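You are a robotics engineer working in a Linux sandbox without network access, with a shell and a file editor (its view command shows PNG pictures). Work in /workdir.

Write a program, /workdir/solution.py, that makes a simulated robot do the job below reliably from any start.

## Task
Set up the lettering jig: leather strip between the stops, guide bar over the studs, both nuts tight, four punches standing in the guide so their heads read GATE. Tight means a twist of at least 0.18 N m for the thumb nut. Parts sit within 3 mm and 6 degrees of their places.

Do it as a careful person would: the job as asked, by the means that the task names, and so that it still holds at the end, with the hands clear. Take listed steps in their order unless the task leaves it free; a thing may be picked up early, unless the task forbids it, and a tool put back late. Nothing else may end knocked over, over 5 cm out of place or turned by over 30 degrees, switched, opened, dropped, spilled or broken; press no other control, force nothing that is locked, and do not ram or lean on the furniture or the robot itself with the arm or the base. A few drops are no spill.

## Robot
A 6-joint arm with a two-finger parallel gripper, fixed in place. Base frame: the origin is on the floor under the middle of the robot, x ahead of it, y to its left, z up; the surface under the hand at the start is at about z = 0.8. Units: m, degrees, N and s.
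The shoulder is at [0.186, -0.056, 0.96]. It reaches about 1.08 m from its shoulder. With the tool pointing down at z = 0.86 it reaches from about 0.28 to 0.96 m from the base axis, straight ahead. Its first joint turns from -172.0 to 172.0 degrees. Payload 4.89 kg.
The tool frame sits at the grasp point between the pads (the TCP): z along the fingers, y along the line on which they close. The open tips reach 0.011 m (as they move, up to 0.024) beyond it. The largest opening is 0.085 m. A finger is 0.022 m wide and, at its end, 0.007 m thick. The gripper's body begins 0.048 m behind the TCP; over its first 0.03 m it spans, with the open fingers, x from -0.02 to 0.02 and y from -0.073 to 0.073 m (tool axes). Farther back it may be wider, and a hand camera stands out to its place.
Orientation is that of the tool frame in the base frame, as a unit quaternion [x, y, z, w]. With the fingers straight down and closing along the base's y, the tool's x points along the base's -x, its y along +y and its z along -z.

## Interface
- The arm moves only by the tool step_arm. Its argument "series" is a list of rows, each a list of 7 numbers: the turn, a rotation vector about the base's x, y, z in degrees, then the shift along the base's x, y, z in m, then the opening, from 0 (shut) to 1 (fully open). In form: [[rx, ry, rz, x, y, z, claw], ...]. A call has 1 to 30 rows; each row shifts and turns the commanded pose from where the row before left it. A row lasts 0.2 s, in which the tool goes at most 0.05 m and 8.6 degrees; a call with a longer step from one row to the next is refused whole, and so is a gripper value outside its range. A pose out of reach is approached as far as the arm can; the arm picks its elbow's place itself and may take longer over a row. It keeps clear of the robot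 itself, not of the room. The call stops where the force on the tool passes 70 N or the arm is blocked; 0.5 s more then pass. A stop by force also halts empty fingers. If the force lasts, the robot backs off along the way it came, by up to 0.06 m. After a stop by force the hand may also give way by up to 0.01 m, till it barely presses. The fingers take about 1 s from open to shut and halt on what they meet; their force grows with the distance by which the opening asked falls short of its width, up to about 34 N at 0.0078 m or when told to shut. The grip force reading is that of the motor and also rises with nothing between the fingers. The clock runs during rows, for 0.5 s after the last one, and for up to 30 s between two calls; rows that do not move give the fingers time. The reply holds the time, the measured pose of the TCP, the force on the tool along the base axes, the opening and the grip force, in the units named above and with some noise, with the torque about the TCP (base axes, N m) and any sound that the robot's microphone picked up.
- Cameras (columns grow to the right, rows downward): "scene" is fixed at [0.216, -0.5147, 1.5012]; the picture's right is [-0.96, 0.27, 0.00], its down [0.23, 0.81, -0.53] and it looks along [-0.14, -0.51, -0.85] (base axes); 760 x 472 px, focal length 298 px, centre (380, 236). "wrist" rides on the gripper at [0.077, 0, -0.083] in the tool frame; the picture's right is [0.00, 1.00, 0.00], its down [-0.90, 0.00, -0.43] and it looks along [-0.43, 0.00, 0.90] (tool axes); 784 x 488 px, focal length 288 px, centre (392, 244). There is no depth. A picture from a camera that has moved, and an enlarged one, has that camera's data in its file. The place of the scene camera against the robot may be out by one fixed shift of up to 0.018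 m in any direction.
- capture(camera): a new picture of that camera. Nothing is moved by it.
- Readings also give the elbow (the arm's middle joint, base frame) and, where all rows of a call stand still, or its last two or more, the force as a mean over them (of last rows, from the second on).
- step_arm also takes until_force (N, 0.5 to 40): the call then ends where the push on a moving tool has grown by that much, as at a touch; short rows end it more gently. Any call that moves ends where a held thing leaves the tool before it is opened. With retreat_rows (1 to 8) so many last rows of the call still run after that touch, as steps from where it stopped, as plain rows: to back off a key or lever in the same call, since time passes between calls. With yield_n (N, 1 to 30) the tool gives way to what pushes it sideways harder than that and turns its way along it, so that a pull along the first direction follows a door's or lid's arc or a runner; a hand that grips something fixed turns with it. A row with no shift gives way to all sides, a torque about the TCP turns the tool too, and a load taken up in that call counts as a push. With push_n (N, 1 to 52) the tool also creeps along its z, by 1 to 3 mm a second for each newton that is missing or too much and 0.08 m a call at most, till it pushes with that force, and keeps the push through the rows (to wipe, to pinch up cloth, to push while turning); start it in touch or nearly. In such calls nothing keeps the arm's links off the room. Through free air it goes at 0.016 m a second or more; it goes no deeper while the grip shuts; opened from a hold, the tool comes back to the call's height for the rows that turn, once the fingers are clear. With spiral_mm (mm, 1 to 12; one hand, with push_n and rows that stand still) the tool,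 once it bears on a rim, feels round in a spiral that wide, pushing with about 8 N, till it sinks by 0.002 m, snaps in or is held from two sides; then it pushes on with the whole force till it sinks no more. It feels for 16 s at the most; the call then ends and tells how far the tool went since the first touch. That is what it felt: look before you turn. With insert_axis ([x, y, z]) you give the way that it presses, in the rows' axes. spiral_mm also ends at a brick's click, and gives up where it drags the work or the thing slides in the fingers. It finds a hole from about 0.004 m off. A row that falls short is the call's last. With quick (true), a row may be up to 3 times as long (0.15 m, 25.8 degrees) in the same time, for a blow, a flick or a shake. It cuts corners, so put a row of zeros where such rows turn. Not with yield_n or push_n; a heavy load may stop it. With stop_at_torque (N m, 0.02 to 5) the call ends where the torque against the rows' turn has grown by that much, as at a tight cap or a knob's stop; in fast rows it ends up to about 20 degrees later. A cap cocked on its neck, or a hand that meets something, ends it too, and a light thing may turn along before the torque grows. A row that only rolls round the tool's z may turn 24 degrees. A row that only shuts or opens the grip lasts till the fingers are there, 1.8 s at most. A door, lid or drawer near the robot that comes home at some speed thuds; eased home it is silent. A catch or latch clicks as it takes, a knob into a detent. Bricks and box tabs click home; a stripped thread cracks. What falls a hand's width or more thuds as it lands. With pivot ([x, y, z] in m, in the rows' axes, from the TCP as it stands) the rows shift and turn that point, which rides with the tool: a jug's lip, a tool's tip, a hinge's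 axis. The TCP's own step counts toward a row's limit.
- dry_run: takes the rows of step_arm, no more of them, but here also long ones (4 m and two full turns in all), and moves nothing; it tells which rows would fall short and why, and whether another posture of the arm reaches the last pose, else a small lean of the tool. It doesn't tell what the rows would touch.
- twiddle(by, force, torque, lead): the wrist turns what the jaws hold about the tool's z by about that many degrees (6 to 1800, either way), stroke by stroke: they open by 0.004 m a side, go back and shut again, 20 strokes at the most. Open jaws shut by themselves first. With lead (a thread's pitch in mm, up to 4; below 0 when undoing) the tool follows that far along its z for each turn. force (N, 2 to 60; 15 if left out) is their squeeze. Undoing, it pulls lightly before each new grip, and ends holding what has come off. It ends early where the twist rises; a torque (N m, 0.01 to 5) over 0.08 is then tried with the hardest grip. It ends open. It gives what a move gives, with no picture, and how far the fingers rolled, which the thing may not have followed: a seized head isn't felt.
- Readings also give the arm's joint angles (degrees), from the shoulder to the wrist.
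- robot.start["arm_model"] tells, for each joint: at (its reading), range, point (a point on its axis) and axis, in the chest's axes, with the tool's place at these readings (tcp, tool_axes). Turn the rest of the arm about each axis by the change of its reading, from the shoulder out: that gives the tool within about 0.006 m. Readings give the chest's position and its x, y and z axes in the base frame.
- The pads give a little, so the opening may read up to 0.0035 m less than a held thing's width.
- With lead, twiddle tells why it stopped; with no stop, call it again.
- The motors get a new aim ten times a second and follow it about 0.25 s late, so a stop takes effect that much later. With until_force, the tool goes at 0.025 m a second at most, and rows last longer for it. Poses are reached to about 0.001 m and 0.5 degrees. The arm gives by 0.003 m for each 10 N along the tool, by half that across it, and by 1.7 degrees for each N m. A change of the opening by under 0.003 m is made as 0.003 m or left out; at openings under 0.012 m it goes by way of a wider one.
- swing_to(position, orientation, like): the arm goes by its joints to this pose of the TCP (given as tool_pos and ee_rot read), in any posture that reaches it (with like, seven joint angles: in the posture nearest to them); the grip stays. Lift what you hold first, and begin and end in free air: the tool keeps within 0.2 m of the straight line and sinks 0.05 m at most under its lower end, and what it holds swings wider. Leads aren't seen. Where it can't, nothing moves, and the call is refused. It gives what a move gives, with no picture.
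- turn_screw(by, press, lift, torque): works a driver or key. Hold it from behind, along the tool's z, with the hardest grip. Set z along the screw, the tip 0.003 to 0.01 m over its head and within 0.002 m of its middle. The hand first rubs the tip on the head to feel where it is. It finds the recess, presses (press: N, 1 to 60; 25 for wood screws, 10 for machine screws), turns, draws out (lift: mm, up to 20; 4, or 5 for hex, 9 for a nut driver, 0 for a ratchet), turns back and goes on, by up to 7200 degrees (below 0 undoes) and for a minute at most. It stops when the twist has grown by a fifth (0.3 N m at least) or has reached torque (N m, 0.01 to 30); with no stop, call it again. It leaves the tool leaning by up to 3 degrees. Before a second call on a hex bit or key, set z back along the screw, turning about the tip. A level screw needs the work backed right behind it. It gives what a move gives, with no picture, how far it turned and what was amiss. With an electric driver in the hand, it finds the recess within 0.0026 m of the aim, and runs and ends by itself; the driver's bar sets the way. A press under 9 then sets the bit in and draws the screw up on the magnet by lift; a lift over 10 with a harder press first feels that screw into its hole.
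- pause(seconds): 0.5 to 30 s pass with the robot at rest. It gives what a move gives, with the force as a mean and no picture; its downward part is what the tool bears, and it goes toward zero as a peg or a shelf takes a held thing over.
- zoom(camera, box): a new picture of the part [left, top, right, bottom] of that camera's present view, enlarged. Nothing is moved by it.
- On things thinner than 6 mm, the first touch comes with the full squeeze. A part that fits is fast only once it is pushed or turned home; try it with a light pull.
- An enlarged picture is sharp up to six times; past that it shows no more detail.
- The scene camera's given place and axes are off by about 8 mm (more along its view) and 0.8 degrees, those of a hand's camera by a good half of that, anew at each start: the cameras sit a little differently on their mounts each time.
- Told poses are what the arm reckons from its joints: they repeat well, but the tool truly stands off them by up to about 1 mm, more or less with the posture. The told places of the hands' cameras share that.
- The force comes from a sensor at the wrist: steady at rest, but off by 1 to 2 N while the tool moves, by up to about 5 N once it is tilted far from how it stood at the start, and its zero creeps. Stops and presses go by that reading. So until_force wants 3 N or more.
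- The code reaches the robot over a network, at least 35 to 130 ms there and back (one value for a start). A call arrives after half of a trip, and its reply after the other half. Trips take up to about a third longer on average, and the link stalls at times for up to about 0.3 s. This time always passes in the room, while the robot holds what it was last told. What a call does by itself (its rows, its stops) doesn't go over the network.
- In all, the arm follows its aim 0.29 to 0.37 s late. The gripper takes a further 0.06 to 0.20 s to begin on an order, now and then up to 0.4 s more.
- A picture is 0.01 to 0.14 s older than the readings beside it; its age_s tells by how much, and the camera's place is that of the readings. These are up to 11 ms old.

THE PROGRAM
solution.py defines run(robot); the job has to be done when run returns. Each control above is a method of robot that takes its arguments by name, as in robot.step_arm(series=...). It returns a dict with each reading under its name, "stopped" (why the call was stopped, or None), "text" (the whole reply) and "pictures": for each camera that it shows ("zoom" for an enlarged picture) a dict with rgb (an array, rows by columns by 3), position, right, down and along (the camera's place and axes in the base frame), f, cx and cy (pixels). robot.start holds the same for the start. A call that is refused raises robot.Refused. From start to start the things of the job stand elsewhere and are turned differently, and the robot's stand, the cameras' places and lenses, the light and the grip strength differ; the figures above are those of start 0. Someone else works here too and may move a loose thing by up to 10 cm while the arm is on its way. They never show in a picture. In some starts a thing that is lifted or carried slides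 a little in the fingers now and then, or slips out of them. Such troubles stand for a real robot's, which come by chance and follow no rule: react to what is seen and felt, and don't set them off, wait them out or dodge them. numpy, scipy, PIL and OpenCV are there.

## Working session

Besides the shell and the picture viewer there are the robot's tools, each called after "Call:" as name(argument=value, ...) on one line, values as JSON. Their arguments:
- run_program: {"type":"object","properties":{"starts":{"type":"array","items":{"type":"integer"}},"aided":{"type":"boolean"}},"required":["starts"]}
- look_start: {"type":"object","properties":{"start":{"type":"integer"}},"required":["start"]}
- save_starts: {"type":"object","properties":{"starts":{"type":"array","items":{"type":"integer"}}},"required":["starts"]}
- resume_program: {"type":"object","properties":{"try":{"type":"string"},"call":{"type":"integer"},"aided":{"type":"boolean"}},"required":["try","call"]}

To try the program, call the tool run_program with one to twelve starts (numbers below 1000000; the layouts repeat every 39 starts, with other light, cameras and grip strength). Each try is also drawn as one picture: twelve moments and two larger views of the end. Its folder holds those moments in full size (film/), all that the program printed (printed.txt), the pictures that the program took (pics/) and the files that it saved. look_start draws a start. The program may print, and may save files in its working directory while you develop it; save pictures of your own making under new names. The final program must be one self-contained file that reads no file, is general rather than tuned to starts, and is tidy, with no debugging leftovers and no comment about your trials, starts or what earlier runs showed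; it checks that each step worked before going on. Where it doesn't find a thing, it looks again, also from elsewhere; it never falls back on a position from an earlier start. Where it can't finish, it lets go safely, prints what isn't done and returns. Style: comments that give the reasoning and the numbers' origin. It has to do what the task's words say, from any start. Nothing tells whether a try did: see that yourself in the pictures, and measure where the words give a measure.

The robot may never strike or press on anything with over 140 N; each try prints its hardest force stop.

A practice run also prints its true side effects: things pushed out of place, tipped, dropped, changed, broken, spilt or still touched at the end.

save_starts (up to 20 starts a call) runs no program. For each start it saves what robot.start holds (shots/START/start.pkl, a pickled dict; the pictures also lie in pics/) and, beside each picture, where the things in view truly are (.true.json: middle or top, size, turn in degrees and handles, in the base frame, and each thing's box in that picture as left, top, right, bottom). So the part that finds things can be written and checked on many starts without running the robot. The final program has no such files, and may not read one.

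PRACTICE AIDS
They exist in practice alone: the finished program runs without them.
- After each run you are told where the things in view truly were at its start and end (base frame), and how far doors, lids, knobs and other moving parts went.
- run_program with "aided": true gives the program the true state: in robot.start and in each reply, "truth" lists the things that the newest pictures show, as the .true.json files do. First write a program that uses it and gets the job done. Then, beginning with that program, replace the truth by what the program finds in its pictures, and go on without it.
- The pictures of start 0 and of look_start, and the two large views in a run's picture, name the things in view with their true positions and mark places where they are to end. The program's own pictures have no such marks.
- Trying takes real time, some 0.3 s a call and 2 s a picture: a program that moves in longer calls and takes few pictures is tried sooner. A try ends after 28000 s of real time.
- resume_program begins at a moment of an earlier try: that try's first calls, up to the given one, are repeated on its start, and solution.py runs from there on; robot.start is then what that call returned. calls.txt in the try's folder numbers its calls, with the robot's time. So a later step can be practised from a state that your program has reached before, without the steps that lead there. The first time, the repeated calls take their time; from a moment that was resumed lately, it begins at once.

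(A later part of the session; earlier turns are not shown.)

Call:
run_program(starts=[54,55,56,57,58,59,60,61])

```text
start 54: the program ran to its end; ended at 1181 s after 513 calls; force stops 0; side effects: none; picture: runs/027_start54/film.png
truly, at the start (base frame, m): lettering jig middle [0.529, -0.53, 0.826], turned 177.0 degrees; leather strip middle [0.308, -0.464, 0.812], turned 5.0 degrees; guide bar middle [0.607, -0.4, 0.809], turned 156.0 degrees; letter punch middle [0.688, -0.58, 0.835], turned -179.0 degrees; letter punch middle [0.687, -0.532, 0.835], turned -179.0 degrees; letter punch middle [0.736, -0.579, 0.835], turned -179.0 degrees; letter punch middle [0.735, -0.531, 0.835], turned -179.0 degrees; thumb nut middle [0.355, -0.538, 0.808], turned 12.0 degrees; thumb nut middle [0.428, -0.644, 0.808], turned -8.0 degrees; badge blank middle [0.213, -0.651, 0.803], turned 177.0 degrees; badge blank middle [0.143, -0.648, 0.803], turned 177.0 degrees; badge blank middle [0.283, -0.654, 0.803], turned 177.0 degrees; wooden rest middle [0.305, -0.445, 0.805], turned -80.0 degrees; booklet middle [0.022, -0.662, 0.802], turned 177.0 degrees; leather key fob middle [0.358, -0.758, 0.802], turned 177.0 degrees; leather key fob middle [0.418, -0.76, 0.802], turned 177.0 degrees
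truly, at the end (base frame, m): lettering jig middle [0.529, -0.53, 0.826], turned 177.0 degrees; leather strip middle [0.528, -0.53, 0.817], turned -3.0 degrees; guide bar middle [0.529, -0.53, 0.828], turned 177.0 degrees; letter punch middle [0.569, -0.532, 0.849], turned 177.0 degrees; letter punch middle [0.542, -0.531, 0.849], turned 177.0 degrees; letter punch middle [0.517, -0.529, 0.849], turned 177.0 degrees; letter punch middle [0.49, -0.528, 0.849], turned 177.0 degrees; thumb nut middle [0.603, -0.533, 0.845], turned -17.0 degrees; thumb nut middle [0.455, -0.526, 0.845], turned -35.0 degrees; punch rack middle [0.686, -0.549, 0.81], turned 167.0 degrees; pencil middle [0.573, -0.767, 0.895], turned -3.0 degrees; pencil middle [0.618, -0.769, 0.895], turned -3.0 degrees; wooden rest middle [0.305, -0.448, 0.805], turned -80.0 degrees; leather key fob middle [0.478, -0.763, 0.802], turned 177.0 degrees; pencil middle [0.663, -0.771, 0.895], turned -3.0 degrees; pencil stand middle [0.618, -0.769, 0.825], turned 177.0 degrees
truly, parts that move: laminator power switch slides from 0 (shut) to 14 (open) mm: 0 at the start, 0 to 0 on the way, 0 at the end
trouble: it does not go into its place

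start 55: the program ran to its end; ended at 1028 s after 438 calls; force stops 0; side effects: none; picture: runs/027_start55/film.png
truly, at the start (base frame, m): lettering jig middle [0.342, 0.665, 0.826], turned -98.0 degrees; leather strip middle [0.247, 0.432, 0.812], turned -26.0 degrees; guide bar middle [0.191, 0.68, 0.809], turned 125.0 degrees; letter punch middle [0.382, 0.839, 0.835], turned -73.0 degrees; letter punch middle [0.336, 0.825, 0.835], turned -73.0 degrees; letter punch middle [0.368, 0.885, 0.835], turned -73.0 degrees; letter punch middle [0.322, 0.871, 0.835], turned -73.0 degrees; thumb nut middle [0.431, 0.496, 0.808], turned 102.0 degrees; thumb nut middle [0.398, 0.399, 0.808], turned 145.0 degrees; wooden rest middle [0.247, 0.432, 0.805], turned -26.0 degrees; badge blank middle [0.509, 0.424, 0.803], turned -81.0 degrees; badge blank middle [0.519, 0.355, 0.803], turned -81.0 degrees; badge blank middle [0.53, 0.286, 0.803], turned -81.0 degrees; leather key fob middle [0.595, 0.518, 0.802], turned -81.0 degrees
truly, at the end (base frame, m): lettering jig middle [0.342, 0.665, 0.826], turned -98.0 degrees; leather strip middle [0.343, 0.666, 0.817], turned 82.0 degrees; guide bar middle [0.342, 0.666, 0.828], turned 82.0 degrees; letter punch middle [0.348, 0.704, 0.849], turned -98.0 degrees; letter punch middle [0.344, 0.679, 0.849], turned -98.0 degrees; letter punch middle [0.341, 0.653, 0.849], turned -98.0 degrees; letter punch middle [0.337, 0.627, 0.849], turned -98.0 degrees; thumb nut middle [0.352, 0.739, 0.845], turned 128.0 degrees; thumb nut middle [0.331, 0.592, 0.844], turned 61.0 degrees; pencil middle [0.563, 0.731, 0.895], turned 99.0 degrees; punch rack middle [0.352, 0.855, 0.81], turned -73.0 degrees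; pencil middle [0.556, 0.775, 0.895], turned 99.0 degrees; pencil middle [0.549, 0.82, 0.895], turned 99.0 degrees; leather key fob middle [0.577, 0.637, 0.802], turned -81.0 degrees; pencil stand middle [0.556, 0.775, 0.825], turned -81.0 degrees; wooden rest middle [0.247, 0.432, 0.805], turned -26.0 degrees
trouble: the fingers met something on the way down
trouble: the first nut sticks on its way down

start 56: the program ran to its end; ended at 205 s after 138 calls; force stops 0; side effects: none; picture: runs/027_start56/film.png
truly, at the start (base frame, m): lettering jig middle [0.321, 0.648, 0.826], turned -126.0 degrees; leather strip middle [0.235, 0.392, 0.812], turned -11.0 degrees; guide bar middle [0.171, 0.601, 0.809], turned -77.0 degrees; letter punch middle [0.187, 0.769, 0.835], turned -80.0 degrees; letter punch middle [0.14, 0.761, 0.835], turned -80.0 degrees; letter punch middle [0.179, 0.817, 0.835], turned -80.0 degrees; letter punch middle [0.132, 0.808, 0.835], turned -80.0 degrees; thumb nut middle [0.404, 0.513, 0.808], turned 101.0 degrees; thumb nut middle [0.413, 0.416, 0.808], turned -74.0 degrees; wooden rest middle [0.235, 0.392, 0.805], turned -11.0 degrees; punch rack middle [0.16, 0.789, 0.81], turned -80.0 degrees; pencil middle [0.525, 0.731, 0.895], turned 104.0 degrees; badge blank middle [0.497, 0.42, 0.803], turned -76.0 degrees
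truly, at the end (base frame, m): lettering jig middle [0.321, 0.648, 0.826], turned -126.0 degrees; leather strip middle [0.293, 0.544, 0.811], turned 37.0 degrees; guide bar middle [0.171, 0.601, 0.809], turned -77.0 degrees; letter punch middle [0.187, 0.769, 0.835], turned -80.0 degrees; letter punch middle [0.14, 0.761, 0.835], turned -80.0 degrees; letter punch middle [0.179, 0.817, 0.835], turned -80.0 degrees; letter punch middle [0.132, 0.808, 0.835], turned -80.0 degrees; thumb nut middle [0.404, 0.513, 0.808], turned 101.0 degrees; thumb nut middle [0.413, 0.416, 0.808], turned -74.0 degrees; wooden rest middle [0.235, 0.392, 0.805], turned -11.0 degrees; punch rack middle [0.16, 0.789, 0.81], turned -80.0 degrees; pencil middle [0.525, 0.731, 0.895], turned 104.0 degrees; pencil middle [0.514, 0.774, 0.895], turned 104.0 degrees; pencil middle [0.504, 0.818, 0.895], turned 104.0 degrees; badge blank middle [0.497, 0.42, 0.803], turned -76.0 degrees; leather key fob middle [0.547, 0.638, 0.802], turned -76.0 degrees
trouble: a part slipped out of the fingers
trouble: the fingers met something on the way down
trouble: the strip is out of reach
trouble: the strip is out of reach
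trouble: the strip is out of reach
trouble: the strip is out of reach
not done: leather strip between the stops; guide bar over the studs; both nuts tight; punches in the guide, reading GATE

start 57: the program ran to its end; ended at 1266 s after 600 calls; force stops 0; side effects: none; picture: runs/027_start57/film.png
truly, at the start (base frame, m): lettering jig middle [0.645, -0.482, 0.826], turned -176.0 degrees; leather strip middle [0.44, -0.387, 0.812], turned -103.0 degrees; guide bar middle [0.674, -0.387, 0.809], turned -8.0 degrees; letter punch middle [0.817, -0.38, 0.835], turned 172.0 degrees; letter punch middle [0.824, -0.332, 0.835], turned 172.0 degrees; letter punch middle [0.865, -0.386, 0.835], turned 172.0 degrees; letter punch middle [0.871, -0.339, 0.835], turned 172.0 degrees; thumb nut middle [0.54, -0.366, 0.808], turned 11.0 degrees; thumb nut middle [0.421, -0.545, 0.808], turned 166.0 degrees; wooden rest middle [0.44, -0.387, 0.805], turned -103.0 degrees; badge blank middle [0.414, -0.633, 0.803], turned -176.0 degrees; badge blank middle [0.345, -0.637, 0.803], turned -176.0 degrees; badge blank middle [0.275, -0.642, 0.803], turned -176.0 degrees; leather key fob middle [0.501, -0.727, 0.802], turned -176.0 degrees; booklet middle [0.156, -0.67, 0.802], turned -176.0 degrees
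truly, at the end (base frame, m): lettering jig middle [0.645, -0.482, 0.826], turned -177.0 degrees; leather strip middle [0.644, -0.482, 0.817], turned 3.0 degrees; guide bar middle [0.646, -0.482, 0.828], turned 3.0 degrees; letter punch middle [0.684, -0.48, 0.849], turned -177.0 degrees; letter punch middle [0.659, -0.481, 0.849], turned -177.0 degrees; letter punch middle [0.633, -0.483, 0.849], turned -177.0 degrees; letter punch middle [0.702, -0.446, 0.826], turned 178.0 degrees; thumb nut middle [0.719, -0.477, 0.845], turned -33.0 degrees; thumb nut middle [0.571, -0.486, 0.845], turned 159.0 degrees; punch rack middle [0.844, -0.359, 0.81], turned 172.0 degrees; pencil middle [0.805, -0.707, 0.895], turned 4.0 degrees; pencil stand middle [0.76, -0.71, 0.825], turned -176.0 degrees; leather key fob middle [0.621, -0.719, 0.802], turned -176.0 degrees; wooden rest middle [0.44, -0.387, 0.805], turned -103.0 degrees; laminating pouch middle [0.963, -0.436, 0.8], turned -176.0 degrees; leather key fob middle [0.561, -0.723, 0.802], turned -176.0 degrees
trouble: the fingers closed to 21 mm
trouble: a part slipped out of the fingers
trouble: a part slipped out of the fingers
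trouble: a part slipped out of the fingers
trouble: the fingers met something on the way down
trouble: the fingers met something on the way down
trouble: the fingers met something on the way down
trouble: the fingers met something on the way down
not done: punches in the guide, reading GATE

start 58: the program ran to its end; ended at 903 s after 379 calls; force stops 0; side effects: none; picture: runs/027_start58/film.png
truly, at the start (base frame, m): lettering jig middle [0.385, -0.693, 0.826], turned 168.0 degrees; leather strip middle [0.229, -0.68, 0.812], turned -69.0 degrees; guide bar middle [0.393, -0.551, 0.809], turned 135.0 degrees; letter punch middle [0.549, -0.62, 0.835], turned 151.0 degrees; letter punch middle [0.572, -0.578, 0.835], turned 151.0 degrees; letter punch middle [0.591, -0.644, 0.835], turned 151.0 degrees; letter punch middle [0.614, -0.602, 0.835], turned 151.0 degrees; thumb nut middle [0.34, -0.774, 0.808], turned 25.0 degrees; thumb nut middle [0.125, -0.702, 0.808], turned -13.0 degrees
truly, at the end (base frame, m): lettering jig middle [0.386, -0.693, 0.826], turned 168.0 degrees; leather strip middle [0.386, -0.693, 0.817], turned -12.0 degrees; guide bar middle [0.386, -0.693, 0.828], turned 168.0 degrees; letter punch middle [0.424, -0.701, 0.849], turned 168.0 degrees; letter punch middle [0.399, -0.696, 0.849], turned 168.0 degrees; letter punch middle [0.374, -0.691, 0.849], turned 168.0 degrees; letter punch middle [0.349, -0.685, 0.849], turned 168.0 degrees; thumb nut middle [0.458, -0.708, 0.845], turned -11.0 degrees; thumb nut middle [0.313, -0.678, 0.845], turned -61.0 degrees; wooden rest middle [0.229, -0.68, 0.805], turned -69.0 degrees; pencil middle [0.391, -0.934, 0.895], turned -12.0 degrees; pencil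 middle [0.435, -0.944, 0.895], turned -12.0 degrees; punch rack middle [0.581, -0.611, 0.81], turned 151.0 degrees; leather key fob middle [0.298, -0.915, 0.802], turned 168.0 degrees; pencil middle [0.479, -0.953, 0.895], turned -12.0 degrees; pencil stand middle [0.435, -0.944, 0.825], turned 168.0 degrees

start 59: the program ran to its end; ended at 1501 s after 671 calls; force stops 0; side effects: none; picture: runs/027_start59/film.png
truly, at the start (base frame, m): lettering jig middle [0.549, -0.582, 0.826], turned -64.0 degrees; leather strip middle [0.339, -0.456, 0.812], turned -69.0 degrees; guide bar middle [0.513, -0.42, 0.809], turned -177.0 degrees; letter punch middle [0.688, -0.517, 0.835], turned 177.0 degrees; letter punch middle [0.691, -0.469, 0.835], turned 177.0 degrees; letter punch middle [0.736, -0.52, 0.835], turned 177.0 degrees; letter punch middle [0.739, -0.472, 0.835], turned 177.0 degrees; thumb nut middle [0.352, -0.589, 0.808], turned 22.0 degrees; thumb nut middle [0.27, -0.522, 0.808], turned 18.0 degrees; wooden rest middle [0.339, -0.456, 0.805], turned -69.0 degrees; badge blank middle [0.188, -0.701, 0.803], turned 179.0 degrees; badge blank middle [0.258, -0.702, 0.803], turned 179.0 degrees; badge blank middle [0.118, -0.701, 0.803], turned 179.0 degrees; booklet middle [-0.003, -0.72, 0.802], turned 179.0 degrees
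truly, at the end (base frame, m): lettering jig middle [0.548, -0.581, 0.826], turned -63.0 degrees; leather strip middle [0.548, -0.582, 0.817], turned -64.0 degrees; guide bar middle [0.548, -0.582, 0.828], turned 116.0 degrees; letter punch middle [0.565, -0.617, 0.849], turned 117.0 degrees; letter punch middle [0.553, -0.593, 0.849], turned 117.0 degrees; letter punch middle [0.542, -0.57, 0.849], turned 116.0 degrees; letter punch middle [0.53, -0.547, 0.849], turned 117.0 degrees; thumb nut middle [0.515, -0.515, 0.845], turned -10.0 degrees; thumb nut middle [0.581, -0.647, 0.845], turned -16.0 degrees; pencil middle [0.552, -0.805, 0.895], turned -1.0 degrees; pencil middle [0.597, -0.805, 0.895], turned -1.0 degrees; pencil middle [0.642, -0.805, 0.895], turned -1.0 degrees; pencil stand middle [0.597, -0.805, 0.825], turned 179.0 degrees; leather key fob middle [0.457, -0.804, 0.802], turned 179.0 degrees; leather key fob middle [0.397, -0.803, 0.802], turned 179.0 degrees; laminator power switch middle [0.76, -0.886, 0.877], slid to 0.0 (shut 0.0, open 0.014)
truly, parts that move: laminator power switch slides from 0 (shut) to 14 (open) mm: 0 at the start, 0 to 0 on the way, 0 at the end
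trouble: the jig is no longer where it was
trouble: the bar is nowhere to be seen
trouble: the bar is nowhere to be seen
trouble: the bar is nowhere to be seen
trouble: the bar is nowhere to be seen
not done: punches in the guide, reading GATE

start 60: the program ran to its end; ended at 1031 s after 439 calls; force stops 0; side effects: none; picture: runs/027_start60/film.png
truly, at the start (base frame, m): lettering jig middle [0.396, -0.657, 0.826], turned 170.0 degrees; leather strip middle [0.243, -0.644, 0.812], turned -125.0 degrees; guide bar middle [0.412, -0.544, 0.809], turned 14.0 degrees; letter punch middle [0.547, -0.721, 0.835], turned 158.0 degrees; letter punch middle [0.564, -0.676, 0.835], turned 158.0 degrees; letter punch middle [0.591, -0.739, 0.835], turned 158.0 degrees; letter punch middle [0.609, -0.694, 0.835], turned 158.0 degrees; thumb nut middle [0.292, -0.753, 0.808], turned -3.0 degrees; thumb nut middle [0.229, -0.735, 0.808], turned -11.0 degrees; wooden rest middle [0.247, -0.626, 0.805], turned -121.0 degrees
truly, at the end (base frame, m): lettering jig middle [0.396, -0.657, 0.826], turned 170.0 degrees; leather strip middle [0.396, -0.657, 0.817], turned -10.0 degrees; guide bar middle [0.397, -0.657, 0.828], turned -10.0 degrees; letter punch middle [0.435, -0.664, 0.849], turned 170.0 degrees; letter punch middle [0.41, -0.66, 0.849], turned 170.0 degrees; letter punch middle [0.383, -0.655, 0.849], turned 170.0 degrees; letter punch middle [0.359, -0.651, 0.849], turned 170.0 degrees; thumb nut middle [0.469, -0.669, 0.845], turned -27.0 degrees; thumb nut middle [0.323, -0.644, 0.845], turned -45.0 degrees; wooden rest middle [0.247, -0.626, 0.805], turned -121.0 degrees; pencil middle [0.41, -0.898, 0.895], turned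 -10.0 degrees; punch rack middle [0.578, -0.708, 0.81], turned 158.0 degrees; pencil middle [0.454, -0.906, 0.895], turned -10.0 degrees; leather key fob middle [0.316, -0.882, 0.802], turned 170.0 degrees; pencil middle [0.499, -0.914, 0.895], turned -10.0 degrees; pencil stand middle [0.454, -0.906, 0.825], turned 170.0 degrees
truly, parts that move: laminator power switch slides from 0 (shut) to 14 (open) mm: 0 at the start, 0 to 0 on the way, 0 at the end

start 61: the program ran to its end; ended at 931 s after 367 calls; force stops 0; side effects: none; picture: runs/027_start61/film.png
truly, at the start (base frame, m): lettering jig middle [0.582, -0.629, 0.826], turned 175.0 degrees; leather strip middle [0.437, -0.603, 0.812], turned -91.0 degrees; guide bar middle [0.579, -0.508, 0.809], turned 169.0 degrees; letter punch middle [0.737, -0.565, 0.835], turned 144.0 degrees; letter punch middle [0.765, -0.526, 0.835], turned 144.0 degrees; letter punch middle [0.776, -0.593, 0.835], turned 144.0 degrees; letter punch middle [0.804, -0.554, 0.835], turned 144.0 degrees; thumb nut middle [0.439, -0.737, 0.808], turned 122.0 degrees; thumb nut middle [0.353, -0.512, 0.808], turned 15.0 degrees; wooden rest middle [0.437, -0.603, 0.805], turned -91.0 degrees; badge blank middle [0.261, -0.734, 0.803], turned 175.0 degrees; badge blank middle [0.191, -0.727, 0.803], turned 175.0 degrees; badge blank middle [0.33, -0.741, 0.803], turned 175.0 degrees
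truly, at the end (base frame, m): lettering jig middle [0.582, -0.628, 0.826], turned 174.0 degrees; leather strip middle [0.582, -0.629, 0.817], turned -6.0 degrees; guide bar middle [0.583, -0.629, 0.828], turned 174.0 degrees; letter punch middle [0.622, -0.633, 0.849], turned 174.0 degrees; letter punch middle [0.596, -0.631, 0.849], turned 174.0 degrees; letter punch middle [0.57, -0.627, 0.849], turned 174.0 degrees; letter punch middle [0.544, -0.625, 0.849], turned 174.0 degrees; thumb nut middle [0.508, -0.621, 0.845], turned 78.0 degrees; thumb nut middle [0.656, -0.635, 0.845], turned -12.0 degrees; wooden rest middle [0.437, -0.603, 0.805], turned -91.0 degrees; pencil middle [0.615, -0.868, 0.895], turned -5.0 degrees; punch rack middle [0.77, -0.56, 0.81], turned 144.0 degrees; pencil middle [0.659, -0.872, 0.895], turned -5.0 degrees; leather key fob middle [0.52, -0.859, 0.802], turned 175.0 degrees; pencil middle [0.704, -0.876, 0.895], turned -5.0 degrees; pencil stand middle [0.659, -0.872, 0.825], turned 175.0 degrees
```

```bash
cd /workdir && cat > ev.sh <<'EOF'
#!/bin/sh
for d in /workdir/runs/$1_*; do echo "--- ${d##*start}"; grep '!!\|DONE\|SHORT\|Error\|search' $d/dev.txt | sed 's/  */ /g' | cut -c1-150 | head -${2:-14}; grep -i "not done\|CRASH" $d/printed.txt; done; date
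EOF
chmod +x ev.sh; ./ev.sh 027
```

```text
--- 54
 789.8 !! it does not go into its place ['stand_punch', 'insert'] [569.2 -531.0 915.4 y177.1 t175.3]
 817.0 search G
1180.7 == DONE
--- 55
 94.0 !! the fingers met something on the way down ['lay_bar', 'fetch', 'take', 'reach_down'] [191.3 680.4 834.3 y-54.8 t179.7]
 110.5 search bar
 595.1 !! the first nut sticks on its way down ['run_down'] [331.3 592.1 866.0 y-140.1 t179.9]
1027.6 == DONE
--- 56
 33.8 search T
 86.5 !! a part slipped out of the fingers ['lay_strip', 'insert', 'ferry', 'fly', 'follow', 'step'] [299.0 581.9 885.5 y-142.1 t179.8]
 87.8 search strip
 139.0 !! the fingers met something on the way down ['lay_strip', 'fetch', 'take', 'reach_down'] [301.9 530.3 832.3 y-142.7 t135.8]
 157.9 !! the strip is out of reach ['lay_strip', 'fetch', 'choose_grasp'] [248.3 589.5 1027.5 y133.7 t179.8]
 173.4 !! the strip is out of reach ['lay_strip', 'fetch', 'choose_grasp'] [248.0 590.6 1027.9 y133.8 t179.8]
 188.9 !! the strip is out of reach ['lay_strip', 'fetch', 'choose_grasp'] [248.5 591.3 1028.3 y133.8 t179.7]
 204.4 !! the strip is out of reach ['lay_strip', 'fetch', 'choose_grasp'] [247.9 592.2 1028.1 y133.8 t179.7]
not done: leather strip between the stops; guide bar over the studs; both nuts tight; punches in the guide, reading GATE
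--- 57
 97.5 !! the fingers closed to 21 mm ['lay_bar', 'fetch', 'take'] [673.7 -386.5 828.6 y171.9 t179.9]
 113.7 search bar
 195.6 !! a part slipped out of the fingers ['start_nut', 'insert', 'ferry', 'fly', 'follow', 'step'] [489.9 -516.3 851.9 y114.7 t179.7]
 196.9 search first nut
 477.1 !! a part slipped out of the fingers ['start_nut', 'insert', 'ferry', 'fly', 'follow', 'step'] [616.3 -413.6 850.6 y135.5 t179.7]
 478.5 search second nut
1063.5 !! a part slipped out of the fingers ['stand_punch', 'insert', 'ferry', 'fly', 'follow', 'step'] [672.4 -447.5 935.3 y-179.5 t179.2]
1065.1 search E
1131.5 !! the fingers met something on the way down ['stand_punch', 'fetch', 'take', 'reach_down'] [700.0 -456.1 868.7 y89.8 t163.4]
1175.9 !! the fingers met something on the way down ['stand_punch', 'fetch', 'take', 'reach_down'] [697.8 -466.1 882.2 y89.3 t162.9]
1220.2 !! the fingers met something on the way down ['stand_punch', 'fetch', 'take', 'reach_down'] [694.0 -472.4 906.7 y171.4 t136.2]
1264.7 !! the fingers met something on the way down ['stand_punch', 'fetch', 'take', 'reach_down'] [694.3 -471.5 906.0 y171.2 t136.3]
not done: punches in the guide, reading GATE
--- 58
 902.5 == DONE
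--- 59
 335.1 !! the jig is no longer where it was ['start_nut', 'insert'] [580.2 -646.1 886.0 y119.7 t179.9]
 982.7 search bar
1110.5 !! the bar is nowhere to be seen ['next_step', 'punch_stands', 'locate', 'search'] [561.0 -736.8 1028.0 y-140.3 t171.8]
1110.5 search bar
1241.4 !! the bar is nowhere to be seen ['next_step', 'locate', 'search'] [559.5 -736.8 1027.1 y-140.2 t172.2]
1241.4 search bar
1371.6 !! the bar is nowhere to be seen ['next_step', 'locate', 'search'] [558.0 -736.3 1025.7 y-140.1 t172.0]
1371.6 search bar
1501.0 !! the bar is nowhere to be seen ['next_step', 'locate', 'search'] [556.2 -735.5 1025.0 y-139.9 t171.9]
not done: punches in the guide, reading GATE
--- 60
1030.5 == DONE
--- 61
 930.7 == DONE
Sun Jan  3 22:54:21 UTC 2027
```

```bash
cd /workdir && ls && wc -l src/*.py && cat build.sh ev.sh tr.sh
```

```text
__pycache__
build.sh
dev0.py
drops.py
e1.py
e2.py
e3.py
e4.py
e5.py
ed.py
ev.sh
exp1.py
exp2.py
exp3.py
lib.py
m2.py
meas.py
mont.py
ortho.py
pics
runs
sh.py
sheet.py
shots
show.py
solution.py
src
src_011
src_018
src_019
start0
t1.py
t10.py
t11.py
t12.py
t2.py
t20.py
t3.py
t30.py
t31.py
t32.py
t33.py
t34.py
t35.py
t36.py
t37.py
t38.py
t4.py
t40.py
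t41.py
t42.py
t43.py
t44.py
t5.py
t6.py
t7.py
t8.py
t9.py
tab.py
tr.sh
v
x_drop.py
x_r.py
x_s.py
x_tight.py
  248 src/a_base.py
  340 src/b_parts.py
  351 src/c_find.py
  221 src/d_hand.py
  296 src/e_bench.py
  348 src/f_handle.py
  246 src/g_job.py
   74 src/z_dev.py
 2124 total
#!/bin/sh
cd /workdir; if [ "$1" = final ]; then cat src/[a-y]_*.py > solution.py; else cat src/[a-z]_*.py "$@" > solution.py; fi; python3 -m py_compile solution.py && wc -l solution.py
#!/bin/sh
for d in /workdir/runs/$1_*; do echo "--- ${d##*start}"; grep '!!\|DONE\|SHORT\|Error\|search' $d/dev.txt | sed 's/  */ /g' | cut -c1-150 | head -${2:-14}; grep -i "not done\|CRASH" $d/printed.txt; done; date
#!/bin/sh
# tr.sh RUN FROM TO : trace between two clock times
d=$(ls -d /workdir/runs/$1* | head -1)
awk -v a=${2:-0} -v b=${3:-99999} '($1+0>=a && $1+0<=b) || $1+0==0' $d/dev.txt | sed 's/; the commanded pose now lies on the row.s line, as far along as the tool got//; s/  */ /g' | grep -v "${X:-zzzz}" | cut -c1-170
```

```bash
cd /workdir && cat src/a_base.py src/b_parts.py
```

```text
"""Sets up the lettering jig: strip, guide bar, two thumb nuts, punches reading GATE.

Lengths are in metres, angles in degrees, poses are 4 x 4 matrices.
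"""
import copy
import itertools
import re
from collections import Counter, namedtuple
from contextlib import suppress

import cv2
import numpy as np
from scipy.spatial.transform import Rotation

MM = 1e-3
DESK = 0.8                      # height of the desk, from the task's description


# ---------------------------------------------------------------- geometry

def pose(position=(0, 0, 0), rotation=None):
    T = np.eye(4)
    T[:3, 3] = position
    if rotation is not None:
        T[:3, :3] = rotation
    return T


def turn(rx=0.0, ry=0.0, rz=0.0):
    return pose(rotation=Rotation.from_rotvec([rx, ry, rz], degrees=True).as_matrix())


def shift(x=0.0, y=0.0, z=0.0):
    return pose((x, y, z))


def flat(position, yaw):
    return pose(position) @ turn(rz=yaw)


def downward(position, yaw):
    """Tool pose with the fingers straight down and the camera's side towards yaw."""
    return flat(position, yaw) @ turn(rx=180)


def nudge(v):
    """Pose from a rotation vector (degrees) and a shift (mm)."""
    return pose(np.asarray(v[3:]) * MM) @ turn(*v[:3])


def inv(T):
    return np.linalg.inv(T)


def carry(T, points):
    return np.asarray(points) @ T[:3, :3].T + T[:3, 3]


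def unit(v):
    return v / np.linalg.norm(v, axis=-1, keepdims=True)


def wrap(angle, period=360.0):
    return (angle + period / 2) % period - period / 2


def bearing(v):
    return float(np.degrees(np.arctan2(v[1], v[0])))


def heading(yaw):
    return np.array([np.cos(np.radians(yaw)), np.sin(np.radians(yaw)), 0.0])


def about(pivot, rotation):
    """The motion that turns things about this point."""
    return pose(pivot) @ rotation @ pose(-np.asarray(pivot))


def yaw_of(T):
    return bearing(T[:3, 0])


def tilt_of(T):
    return float(np.degrees(np.arccos(np.clip(T[2, 2], -1, 1))))


def aligned(T, yaw, period):
    """The same pose of a symmetric part, told with its x as near to `yaw` as can be."""
    off = yaw - yaw_of(T)
    return T @ turn(rz=period * round(off / period) if period else off)


def turn_between(A, B):
    """Rotation vector, about the base axes, that takes pose A to pose B."""
    return Rotation.from_matrix(B[:3, :3] @ A[:3, :3].T).as_rotvec(degrees=True)


def apart(A, B):
    """Distance between two poses, seen from above."""
    return float(np.linalg.norm(A[:2, 3] - B[:2, 3]))


Box = namedtuple("Box", "pose lo hi")


def box(lo, hi, at=np.eye(4)):
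    """Box from two opposite corners in mm."""
    return Box(at, np.minimum(lo, hi) * MM, np.maximum(lo, hi) * MM)


def placed(T, boxes):
    return [Box(T @ b.pose, b.lo, b.hi) for b in boxes]


def corners(boxes, margin=0.0):
    return np.vstack([carry(b.pose, list(itertools.product(*zip(b.lo - margin, b.hi + margin))))
                      for b in boxes])


def filled(boxes, step=0.004):
    """Points all through the boxes."""
    grids = [np.meshgrid(*(np.linspace(lo, hi, int((hi - lo) / step) + 2)
                           for lo, hi in zip(b.lo, b.hi))) for b in boxes]
    return np.vstack([carry(b.pose, np.reshape(g, (3, -1)).T) for b, g in zip(boxes, grids)])


def clearance(points, boxes):
    """Each point's distance to the nearest of the boxes; negative inside one."""
    least = np.ones(len(points))
    for b in boxes:
        local = carry(inv(b.pose), points)
        out = np.maximum(b.lo - local, local - b.hi)
        gaps = np.linalg.norm(np.maximum(out, 0), axis=1) + np.minimum(out.max(1), 0)
        least = np.minimum(least, gaps)
    return least


def hidden(eye, points, boxes):
    """Which points lie behind (or inside) any of the boxes, seen from the eye."""
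    out = np.zeros(len(points), bool)
    for b in boxes:
        to_box = inv(b.pose)
        start = carry(to_box, eye)
        ray = carry(to_box, points) - start
        ray[np.abs(ray) < 1e-9] = 1e-9
        # Shrunk a little, so that a box does not hide its own edges.
        t0, t1 = (b.lo + 0.3 * MM - start) / ray, (b.hi - 0.3 * MM - start) / ray
        enter, leave = np.minimum(t0, t1).max(1), np.maximum(t0, t1).min(1)
        out |= (enter < leave) & (enter < 1) & (leave > 0)
    return out


# Maps have cells of 4 mm and go 1.4 m each way from the base; PLAN holds the cells' places.
CELL, CELLS = 0.004, 350
PLAN = np.dstack(np.meshgrid(*[np.arange(-CELLS, CELLS + 1) * CELL] * 2, [DESK], indexing="ij"))


def cells_of(points):
    index = np.rint(points[..., :2] / CELL).astype(int).clip(-CELLS, CELLS) + CELLS
    return index[..., 0], index[..., 1]


def relief(boxes, floor=DESK):
    """Map of the boxes' heights."""
    heights = np.full(PLAN.shape[:2], floor, np.float32)
    if boxes:
        points = filled(boxes, 0.003)
        np.maximum.at(heights, cells_of(points), points[:, 2])
    return heights


def room_in(free):
    """Map of the distance to the nearest cell that is not free."""
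    return cv2.distanceTransform(free.astype(np.uint8), cv2.DIST_L2, 5) * CELL


def enclosed(area):
    """Map of the convex hull of an area."""
    hull = cv2.convexHull(np.argwhere(area)[:, ::-1].astype(np.int32))
    return cv2.fillConvexPoly(np.zeros(area.shape, np.uint8), hull, 1) > 0


def widened(image, cells):
    return cv2.dilate(image, cv2.getStructuringElement(cv2.MORPH_ELLIPSE, (2 * cells + 1,) * 2))


# ---------------------------------------------------------------- pictures

class View:
    """A picture with its camera. `mount` corrects the camera's told place."""

    def __init__(self, picture, mount=np.eye(4), blockers=()):
        axes = np.column_stack([picture["right"], picture["down"], picture["along"]])
        self.told = pose(picture["position"], Rotation.from_matrix(axes).as_matrix())
        self.camera = self.told @ mount
        self.f = float(picture["f"])
        # cx and cy count from the picture's corner, array indices from a pixel's middle.
        self.centre = np.array([picture["cx"], picture["cy"]]) - 0.5
        self.rgb = np.asarray(picture["rgb"], np.float32)
        self.smooth = cv2.GaussianBlur(self.rgb, (0, 0), 0.8)
        self.size = np.array(self.rgb.shape[1::-1])
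        self.blockers = list(blockers)

    @property
    def eye(self):
        return self.camera[:3, 3]

    def behind(self, boxes):
        """The same view, knowing that these boxes hide things too."""
        view = copy.copy(self)
        view.blockers = self.blockers + list(boxes)
        return view

    def project(self, points):
        q = (np.asarray(points) - self.eye) @ self.camera[:3, :3]
        return q[..., :2] / np.maximum(q[..., 2:], 1e-6) * self.f + self.centre

    def onto(self, pixels, z):
        """Where the rays through these pixels meet the level z."""
        q = (np.asarray(pixels, float) - self.centre) / self.f
        ray = np.concatenate([q, np.ones_like(q[..., :1])], -1) @ self.camera[:3, :3].T
        return self.eye + ray * (z - self.eye[2]) / np.minimum(ray[..., 2:], -1e-6)

    def inside(self, pixels, margin=2):
        return ((pixels >= margin) & (pixels < self.size - margin)).all(-1)

    def sees(self, points):
        return self.inside(self.project(points)) & ~hidden(self.eye, points, self.blockers)

    def sample(self, pixels):
        grid = np.clip(pixels, -9, 9999).astype(np.float32).reshape(len(pixels), -1, 2)
        colours = cv2.remap(self.smooth, grid, None, cv2.INTER_LINEAR,
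                            borderMode=cv2.BORDER_REPLICATE)
        return colours.reshape(*pixels.shape[:-1], 3)

    def colours(self, points):
        """Colours at those of the points that are in sight."""
        points = points[self.sees(points)]
        return self.sample(self.project(points)) if len(points) else np.zeros((0, 3))

    def pixel_size(self, point):
        return float(np.linalg.norm(point - self.eye)) / self.f


def blueness(rgb):
    """Over 0.25 on the guide bar's paint, around 0 on grey and negative on wood."""
    return (rgb[..., 2] - np.maximum(rgb[..., 0], rgb[..., 1])) / (rgb[..., 2] + 20)


# ---------------------------------------------------------------- the parts
# Sizes in mm, measured in enlarged pictures from several sides. A part's frame sits
# in the middle of its underside, x along its length (a punch: along the letter's line).

PLATE = (95, 32, 15)            # half length, half width, top; it stands on 3 mm feet
STOP_TOP = 18.2                 # the brass stops leave a pocket of 108 x 34
STUD_X, STUD_TOP = 74, 53
STRIP = (52.5, 15.5, 4)
BAR = (90, 15, 18)
SOCKETS, SOCKET = (-39, -13, 13, 39), 7.5   # middles and half width of the square holes
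NUT_R, NUT_TOP = 14, 16                     # a knurled wheel ...
HUB_R, NUT_HUB = 7.5, 5.5                   # ... on a narrower hub
PUNCH, DIE = (7, 7, 60), 2.2    # it ends in a narrower die
RACK_FLOOR = 5                  # the punches stand this high in their rack
BAR_SEAT = PLATE[2] + STRIP[2]  # the bar clamps the strip


def line(a, b, step=3.0):
    """Points and directions (rows of six) along an edge, short of its corners."""
    a, b = np.array(a, float), np.array(b, float)
    n = max(int(np.linalg.norm(b - a) / step), 1)
    along = 0.04 + 0.92 * (np.arange(n)[:, None] + 0.5) / n
    return np.hstack([a + (b - a) * along, np.tile(unit(b - a), (n, 1))])


def arc(centre, radius, n, first=0.0, span=360.0):
    a = np.radians(first + span * (np.arange(n) + 0.5) / n)
    out = np.column_stack([np.cos(a), np.sin(a), 0 * a])
    return np.hstack([np.array(centre) + radius * out, np.cross([0, 0, 1], out)])


def rectangle(x0, x1, y0, y1, z, step=3.0):
    corners = [(x0, y0, z), (x1, y0, z), (x1, y1, z), (x0, y1, z)]
    return np.vstack([line(corners[k], corners[(k + 1) % 4], step) for k in range(4)])


def facing(outline, eye):
    """Where the wall under a counter-clockwise outline is turned to the eye."""
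    return (np.cross(outline[:, 3:], [0, 0, 1]) * (eye - outline[:, :3])).sum(1) > 0


def lowered(outline, z):
    outline = outline.copy()
    outline[:, 2] = z
    return outline


def block_edges(half_x, half_y, top, eye, step, inner=True, foot=0.0, rounding=0.0):
    """A block's outline as the eye sees it and, with `inner`, the edges within that."""
    lo, hi = np.array([-half_x, -half_y, foot], float), np.array([half_x, half_y, top], float)
    found = []
    for axis in range(3):
        across = [k for k in range(3) if k != axis]
        for signs in itertools.product((-1, 1), repeat=2):
            out = np.zeros(3)
            out[across] = signs
            a = np.where(out > 0, hi, lo)
            faces = sum((eye[k] - a[k]) * out[k] > 0 for k in across)
            if faces == 1 or (faces == 2 and inner):
                edge = line(a, np.where(np.arange(3) == axis, hi, a), step)
                if faces == 1:      # a rounded edge shows a little inside the sharp one
                    side = unit(np.cross(edge[:, :3] - eye, edge[:, 3:]))
                    edge[:, :3] += rounding * (side * np.sign(side @ out)[:, None] - out)
                found.append(edge)
    return np.vstack(found)


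def flanks(x, radius, z0, z1, eye, step=2.0):
    """The two sides of an upright cylinder at (x, 0), as the eye sees them."""
    centre = np.array([x, 0.0, 0.0])
    out = unit((eye - centre) * [1, 1, 0])
    back = min(radius / np.linalg.norm((eye - centre)[:2]), 1.0)
    side = np.cross([0, 0, 1], out) * np.sqrt(1 - back ** 2)
    feet = [centre + radius * (back * out + s * side) for s in (1, -1)]
    return np.vstack([line(p + [0, 0, z0], p + [0, 0, z1], step) for p in feet])


def stop_outlines():
    """Top edges of the two U-shaped stops: an end bar and two short side bars each."""
    parts = []
    for s in (1, -1):
        parts.append(rectangle(*sorted((54 * s, 59 * s)), -20.5, 20.5, STOP_TOP, 2.0))
        for t in (1, -1):
            side = rectangle(*sorted((38 * s, 54 * s)), *sorted((17 * t, 20.5 * t)), STOP_TOP, 2.0)
            parts.append(side[np.abs(side[:, 0]) < 53.9])
    edges = np.vstack(parts)
    joint = (np.abs(np.abs(edges[:, 0]) - 54) < 0.1) & (np.abs(edges[:, 1]) > 16.5)
    return edges[~joint]


def strip_outline(corner=6.0):
    x, y, z = STRIP[0] - corner, STRIP[1] - corner, STRIP[2]
    parts = [line((-x, -STRIP[1], z), (x, -STRIP[1], z), 2.0),
             line((STRIP[0], -y, z), (STRIP[0], y, z), 1.0),
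             line((x, STRIP[1], z), (-x, STRIP[1], z), 2.0),
             line((-STRIP[0], y, z), (-STRIP[0], -y, z), 1.0)]
    for k, (sx, sy) in enumerate(((1, 1), (-1, 1), (-1, -1), (1, -1))):
        parts.append(arc((sx * x, sy * y, z), corner, 5, 90 * k, 90))
    return np.vstack(parts)


STOPS = stop_outlines()
STRIP_TOP = strip_outline()
BAR_HOLES = np.vstack(
    [rectangle(x - SOCKET, x + SOCKET, -SOCKET, SOCKET, BAR[2], 2.0) for x in SOCKETS]
    + [arc((x, 0, BAR[2]), 3.8, 20) for x in (-STUD_X, STUD_X)])
NUT_BORE = arc((0, 0, NUT_TOP), 3.3, 32)
NUT_RIM = arc((0, 0, NUT_TOP - 0.4), NUT_R - 0.2, 64)
HUB_RIM = arc((0, 0, 0.2), HUB_R - 0.2, 32)
LABEL = rectangle(-6.4, 6.4, -6.4, 6.4, PUNCH[2], 1.0)     # white, on the punch's head


def jig_edges(eye):
    # Brass mirrors the dark plate, so only the stops' far edges are sure to show.
    return np.vstack(
        [block_edges(*PLATE, eye, 3.0, inner=False, foot=3, rounding=1.0),
         STOPS[~facing(STOPS, eye)]]
        + [flanks(x, 3.0, PLATE[2] + 3, STUD_TOP - 2, eye) for x in (-STUD_X, STUD_X)])


def strip_edges(eye):
    near = facing(STRIP_TOP, eye)
    return np.vstack([STRIP_TOP[~near], lowered(STRIP_TOP[near], 0)])


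def bar_edges(eye):
    return np.vstack([block_edges(*BAR, eye, 3.0), BAR_HOLES])


def nut_edges(eye):
    near = facing(NUT_RIM, eye)
    sides = flanks(0, NUT_R, NUT_HUB, NUT_TOP, eye)
    if eye[2] > NUT_TOP / 2:
        return np.vstack([sides, NUT_BORE, NUT_RIM[~near], lowered(NUT_RIM[near], NUT_HUB)])
    return np.vstack([sides, lowered(NUT_BORE, 0), HUB_RIM, NUT_RIM[near],
                      lowered(NUT_RIM[~near], NUT_HUB)])


def label_edges(eye):
    return LABEL


def punch_edges(eye):
    return block_edges(*PUNCH, eye, 1.2, foot=DIE, rounding=0.3)


# ---------------------------------------------------------------- fitting edges

Fit = namedtuple("Fit", "pose support seen")
ON_DESK = (0, 0, 5, 10, 10, 0)      # freedom of a pose: degrees about, mm along x, y, z
ANYHOW = (8, 8, 8, 4, 4, 4)


def contrast(step):
    """A change of hue counts more than one of brightness: shadows and grain have little."""
    return np.linalg.norm(step + 1.5 * (step - step.mean(-1, keepdims=True)), axis=-1)


def in_picture(view, T, edges):
    """Pixel, direction and normal of a model's edge points at pose T."""
    pixel = view.project(carry(T, edges[:, :3] * MM))
    along = unit(view.project(carry(T, (edges[:, :3] + 0.1 * edges[:, 3:]) * MM)) - pixel + 1e-12)
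    return pixel, along, along[:, ::-1] * [-1, 1]


def trace(view, T, model, reach):
    """Looks for the model's edges within `reach` mm of where pose T puts them.

    Gives the model's points that are in sight, the edge found for each (a pixel and a
    normal) and whether there was one.
    """
    edges = model(carry(inv(T), view.eye) / MM)
    edges = edges[view.sees(carry(T, edges[:, :3] * MM))]
    local = edges[:, :3] * MM
    if not len(local):
        return local, np.zeros((0, 2)), np.zeros((0, 2)), np.zeros(0, bool)
    pixel, along, normal = in_picture(view, T, edges)
    span = max(reach * MM / view.pixel_size(carry(T, local.mean(0))), 1.5)
    offsets = np.arange(-np.ceil(span) - 1, np.ceil(span) + 1.1, 0.5)
    across = pixel[:, None] + normal[:, None] * offsets[None, :, None]
    profile = np.mean([view.sample(across + k * along[:, None]) for k in (-2, 0, 2)], 0)
    slope = contrast(profile[:, 2:] - profile[:, :-2])
    before, here, after = slope[:, :-2], slope[:, 1:-1], slope[:, 2:]
    offsets = offsets[2:-2]
    merit = np.sqrt(here) * np.exp(-0.5 * (offsets / span) ** 2)
    merit *= (here >= before) & (here > after) & (here > 4.0)
    best = np.arange(len(local)), merit.argmax(1)
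    bend = np.minimum(before[best] - 2 * here[best] + after[best], -1e-6)
    offset = offsets[best[1]] + np.clip(0.25 * (before[best] - after[best]) / bend, -0.3, 0.3)
    return local, pixel + normal * offset[:, None], normal, merit[best] > 0


def solve(residuals, start, freedom, scale):
    """Robust least squares; `freedom` is how far each value may stray from zero."""
    x, freedom = np.array(start, float), np.array(freedom, float)
    free = np.flatnonzero(freedom)
    for _ in range(4):
        r = residuals(x) / scale
        slopes = np.column_stack(
            [(residuals(x + 0.01 * (np.arange(len(x)) == k)) / scale - r) / 0.01 for k in free])
        # Neighbouring points of an edge err alike: ten count as one against `freedom`.
        weighted = slopes.T * (0.1 / (1 + r ** 2))
        prior = 1 / freedom[free] ** 2
        x[free] -= np.linalg.solve(weighted @ slopes + np.diag(prior),
                                   weighted @ r + prior * x[free])
    return x


def misfit(view, T, traced):
    """Distances (mm) between the model's points at pose T and the edges found for them."""
    local, pixel, normal, found = traced
    if not found.any():
        return np.zeros(0)
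    world = carry(T, local[found])
    depth = np.linalg.norm(world - view.eye, axis=1)
    return ((view.project(world) - pixel[found]) * normal[found]).sum(1) * depth / view.f / MM


def support(views, model, T):
    """How clearly (0 to 1) the model's edges show at pose T, and how many points are in sight.

    Edges along the part and across it count half each: wood grain runs only one way.
    """
    marks, ways = [], []
    for view in views:
        edges = model(carry(inv(T), view.eye) / MM)
        edges = edges[view.sees(carry(T, edges[:, :3] * MM))]
        if not len(edges):
            continue
        pixel, along, normal = in_picture(view, T, edges)
        near = max(0.5 * MM / view.pixel_size(T[:3, 3]), 1.0)
        spots = pixel[:, None] + normal[:, None] * np.linspace(-near, near, 5)[None, :, None]
        over, on = (contrast(view.sample(spots + d[:, None]) - view.sample(spots - d[:, None])) ** 2
                    for d in (1.5 * normal, 1.5 * along))
        # A step of 12 grey levels counts half.
        marks += list(((over - on) / (over + on + 12.0 ** 2)).max(1))
        ways += list(np.abs(edges[:, 3:]) > 0.7)
    if not marks:
        return 0.0, 0
    marks, lengthwise = np.array(marks), max(np.transpose(ways), key=sum)
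    halves = [marks[half].mean() for half in (lengthwise, ~lengthwise) if half.any()]
    return float(np.mean(halves)), len(marks)


def refine(views, model, guess, freedom=ON_DESK, reaches=(3, 2, 1.2, 0.7, 0.5)):
    """Moves the guessed pose until the model's edges lie on those in the views.

    Gives that pose with its support.
    """
    x = np.zeros(6)
    for reach in reaches:
        traces = [trace(v, guess @ nudge(x), model, reach) for v in views]
        if sum(t[3].sum() for t in traces) < 8:
            return Fit(guess, 0.0, 0)
        x = solve(lambda x: np.hstack([misfit(v, guess @ nudge(x), t)
                                       for v, t in zip(views, traces)]),
                  x, freedom, reach / 3)
    T = guess @ nudge(x)
    return Fit(T, *support(views, model, T))


def edge_directions(rgb, half):
    """Edge strength (0 to 1) times doubled direction; `half` grey levels a pixel count half."""
    rgb = rgb + 1.5 * (rgb - rgb.mean(2, keepdims=True))
    gx, gy = (cv2.Sobel(rgb, cv2.CV_32F, *d, scale=1 / 8) for d in ((1, 0), (0, 1)))
    xx, yy, xy = (gx * gx).sum(2), (gy * gy).sum(2), (gx * gy).sum(2)
    return np.dstack([xx - yy, 2 * xy]) / (xx + yy + half ** 2)[..., None]


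def edge_field(view, centre, z, half, cell):
    """The edge directions in the picture laid flat on the level z."""
    steps = np.arange(-int(half / cell), int(half / cell) + 1) * cell
    x, y = np.meshgrid(centre[0] + steps, centre[1] + steps)
    pixels = view.project(np.dstack([x, y, np.full_like(x, z)]))
    shrink = cell / view.pixel_size(np.array([centre[0], centre[1], z]))
    source = cv2.GaussianBlur(view.rgb, (0, 0), max(0.5 * shrink, 0.5))
    plan = cv2.remap(source, np.clip(pixels, -9, 9999).astype(np.float32), None,
                     cv2.INTER_LINEAR, borderMode=cv2.BORDER_REPLICATE)
    return (edge_directions(plan, 8.0) * view.inside(pixels)[..., None]).astype(np.float32), steps


def candidates(view, outline, base, centre, radius, yaws, cell, count=1):
    """The best places within `radius` of `centre` for a level outline, as (score, pose).

    `base` is the height of the part's underside. Turns are tried one by one, shifts all
    at once by correlation with the picture's edge directions.
    """
    extent = np.linalg.norm(outline[:, :2], axis=1).max() * MM
    rim = int(extent / cell) + 2
    field, steps = edge_field(view, centre, base + outline[:, 2].mean() * MM,
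                              radius + (rim + 1) * cell, cell)
    steps = steps[rim:-rim]
    best = np.full((len(steps), len(steps)), -1.0, np.float32)
    best_yaw = np.zeros_like(best)
    for yaw in yaws:
        cells = np.rint(carry(turn(rz=yaw), outline[:, :3]) * MM / cell).astype(int) + rim
        doubled = 2 * (np.arctan2(outline[:, 4], outline[:, 3]) + np.radians(yaw + 90))
        pattern = np.zeros((2 * rim + 1, 2 * rim + 1, 2), np.float32)
        np.add.at(pattern, (cells[:, 1], cells[:, 0]),
                  np.column_stack([np.cos(doubled), np.sin(doubled)]) / len(outline))
        score = cv2.matchTemplate(field, pattern, cv2.TM_CCORR)
        best_yaw[score > best] = yaw
        best = np.maximum(best, score)
    found = []
    for _ in range(count):
        row, column = np.unravel_index(best.argmax(), best.shape)
        at = (centre[0] + steps[column], centre[1] + steps[row], base)
        found.append((float(best[row, column]), flat(at, best_yaw[row, column])))
        cv2.circle(best, (int(column), int(row)), int(min(extent, 0.02) / cell), -1.0, -1)
    return found


def fit_mount(views, model, singles):
    """The camera's error on its mount, from views of one standing part from all sides.

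    `singles` holds the part's pose as each view alone has it. Gives the error, the part's
    pose and the median misfit (mm).
    """
    x, guess = np.zeros(12), flat((*singles[0][:2, 3], DESK), yaw_of(singles[0]))

    def apply(x):
        for view in views:
            view.camera = view.told @ nudge(x[:6])
        return guess @ nudge(x[6:])

    def residuals(x):
        T = apply(x)
        return np.hstack([misfit(v, T, t) for v, t in zip(views, traces)])

    traces = [trace(view, single, model, 0.7) for view, single in zip(views, singles)]
    freedom = (1.5, 1.5, 1.5, 8, 8, 8) + ON_DESK
    for scale in (5, 1, 0.3):
        x = solve(residuals, x, freedom, scale)
    for reach in (1.0, 0.7):
        T = apply(x)
        traces = [trace(v, T, model, reach) for v in views]
        x = solve(residuals, x, freedom, reach / 3)
    return nudge(x[:6]), apply(x), float(np.median(np.abs(residuals(x))))
```

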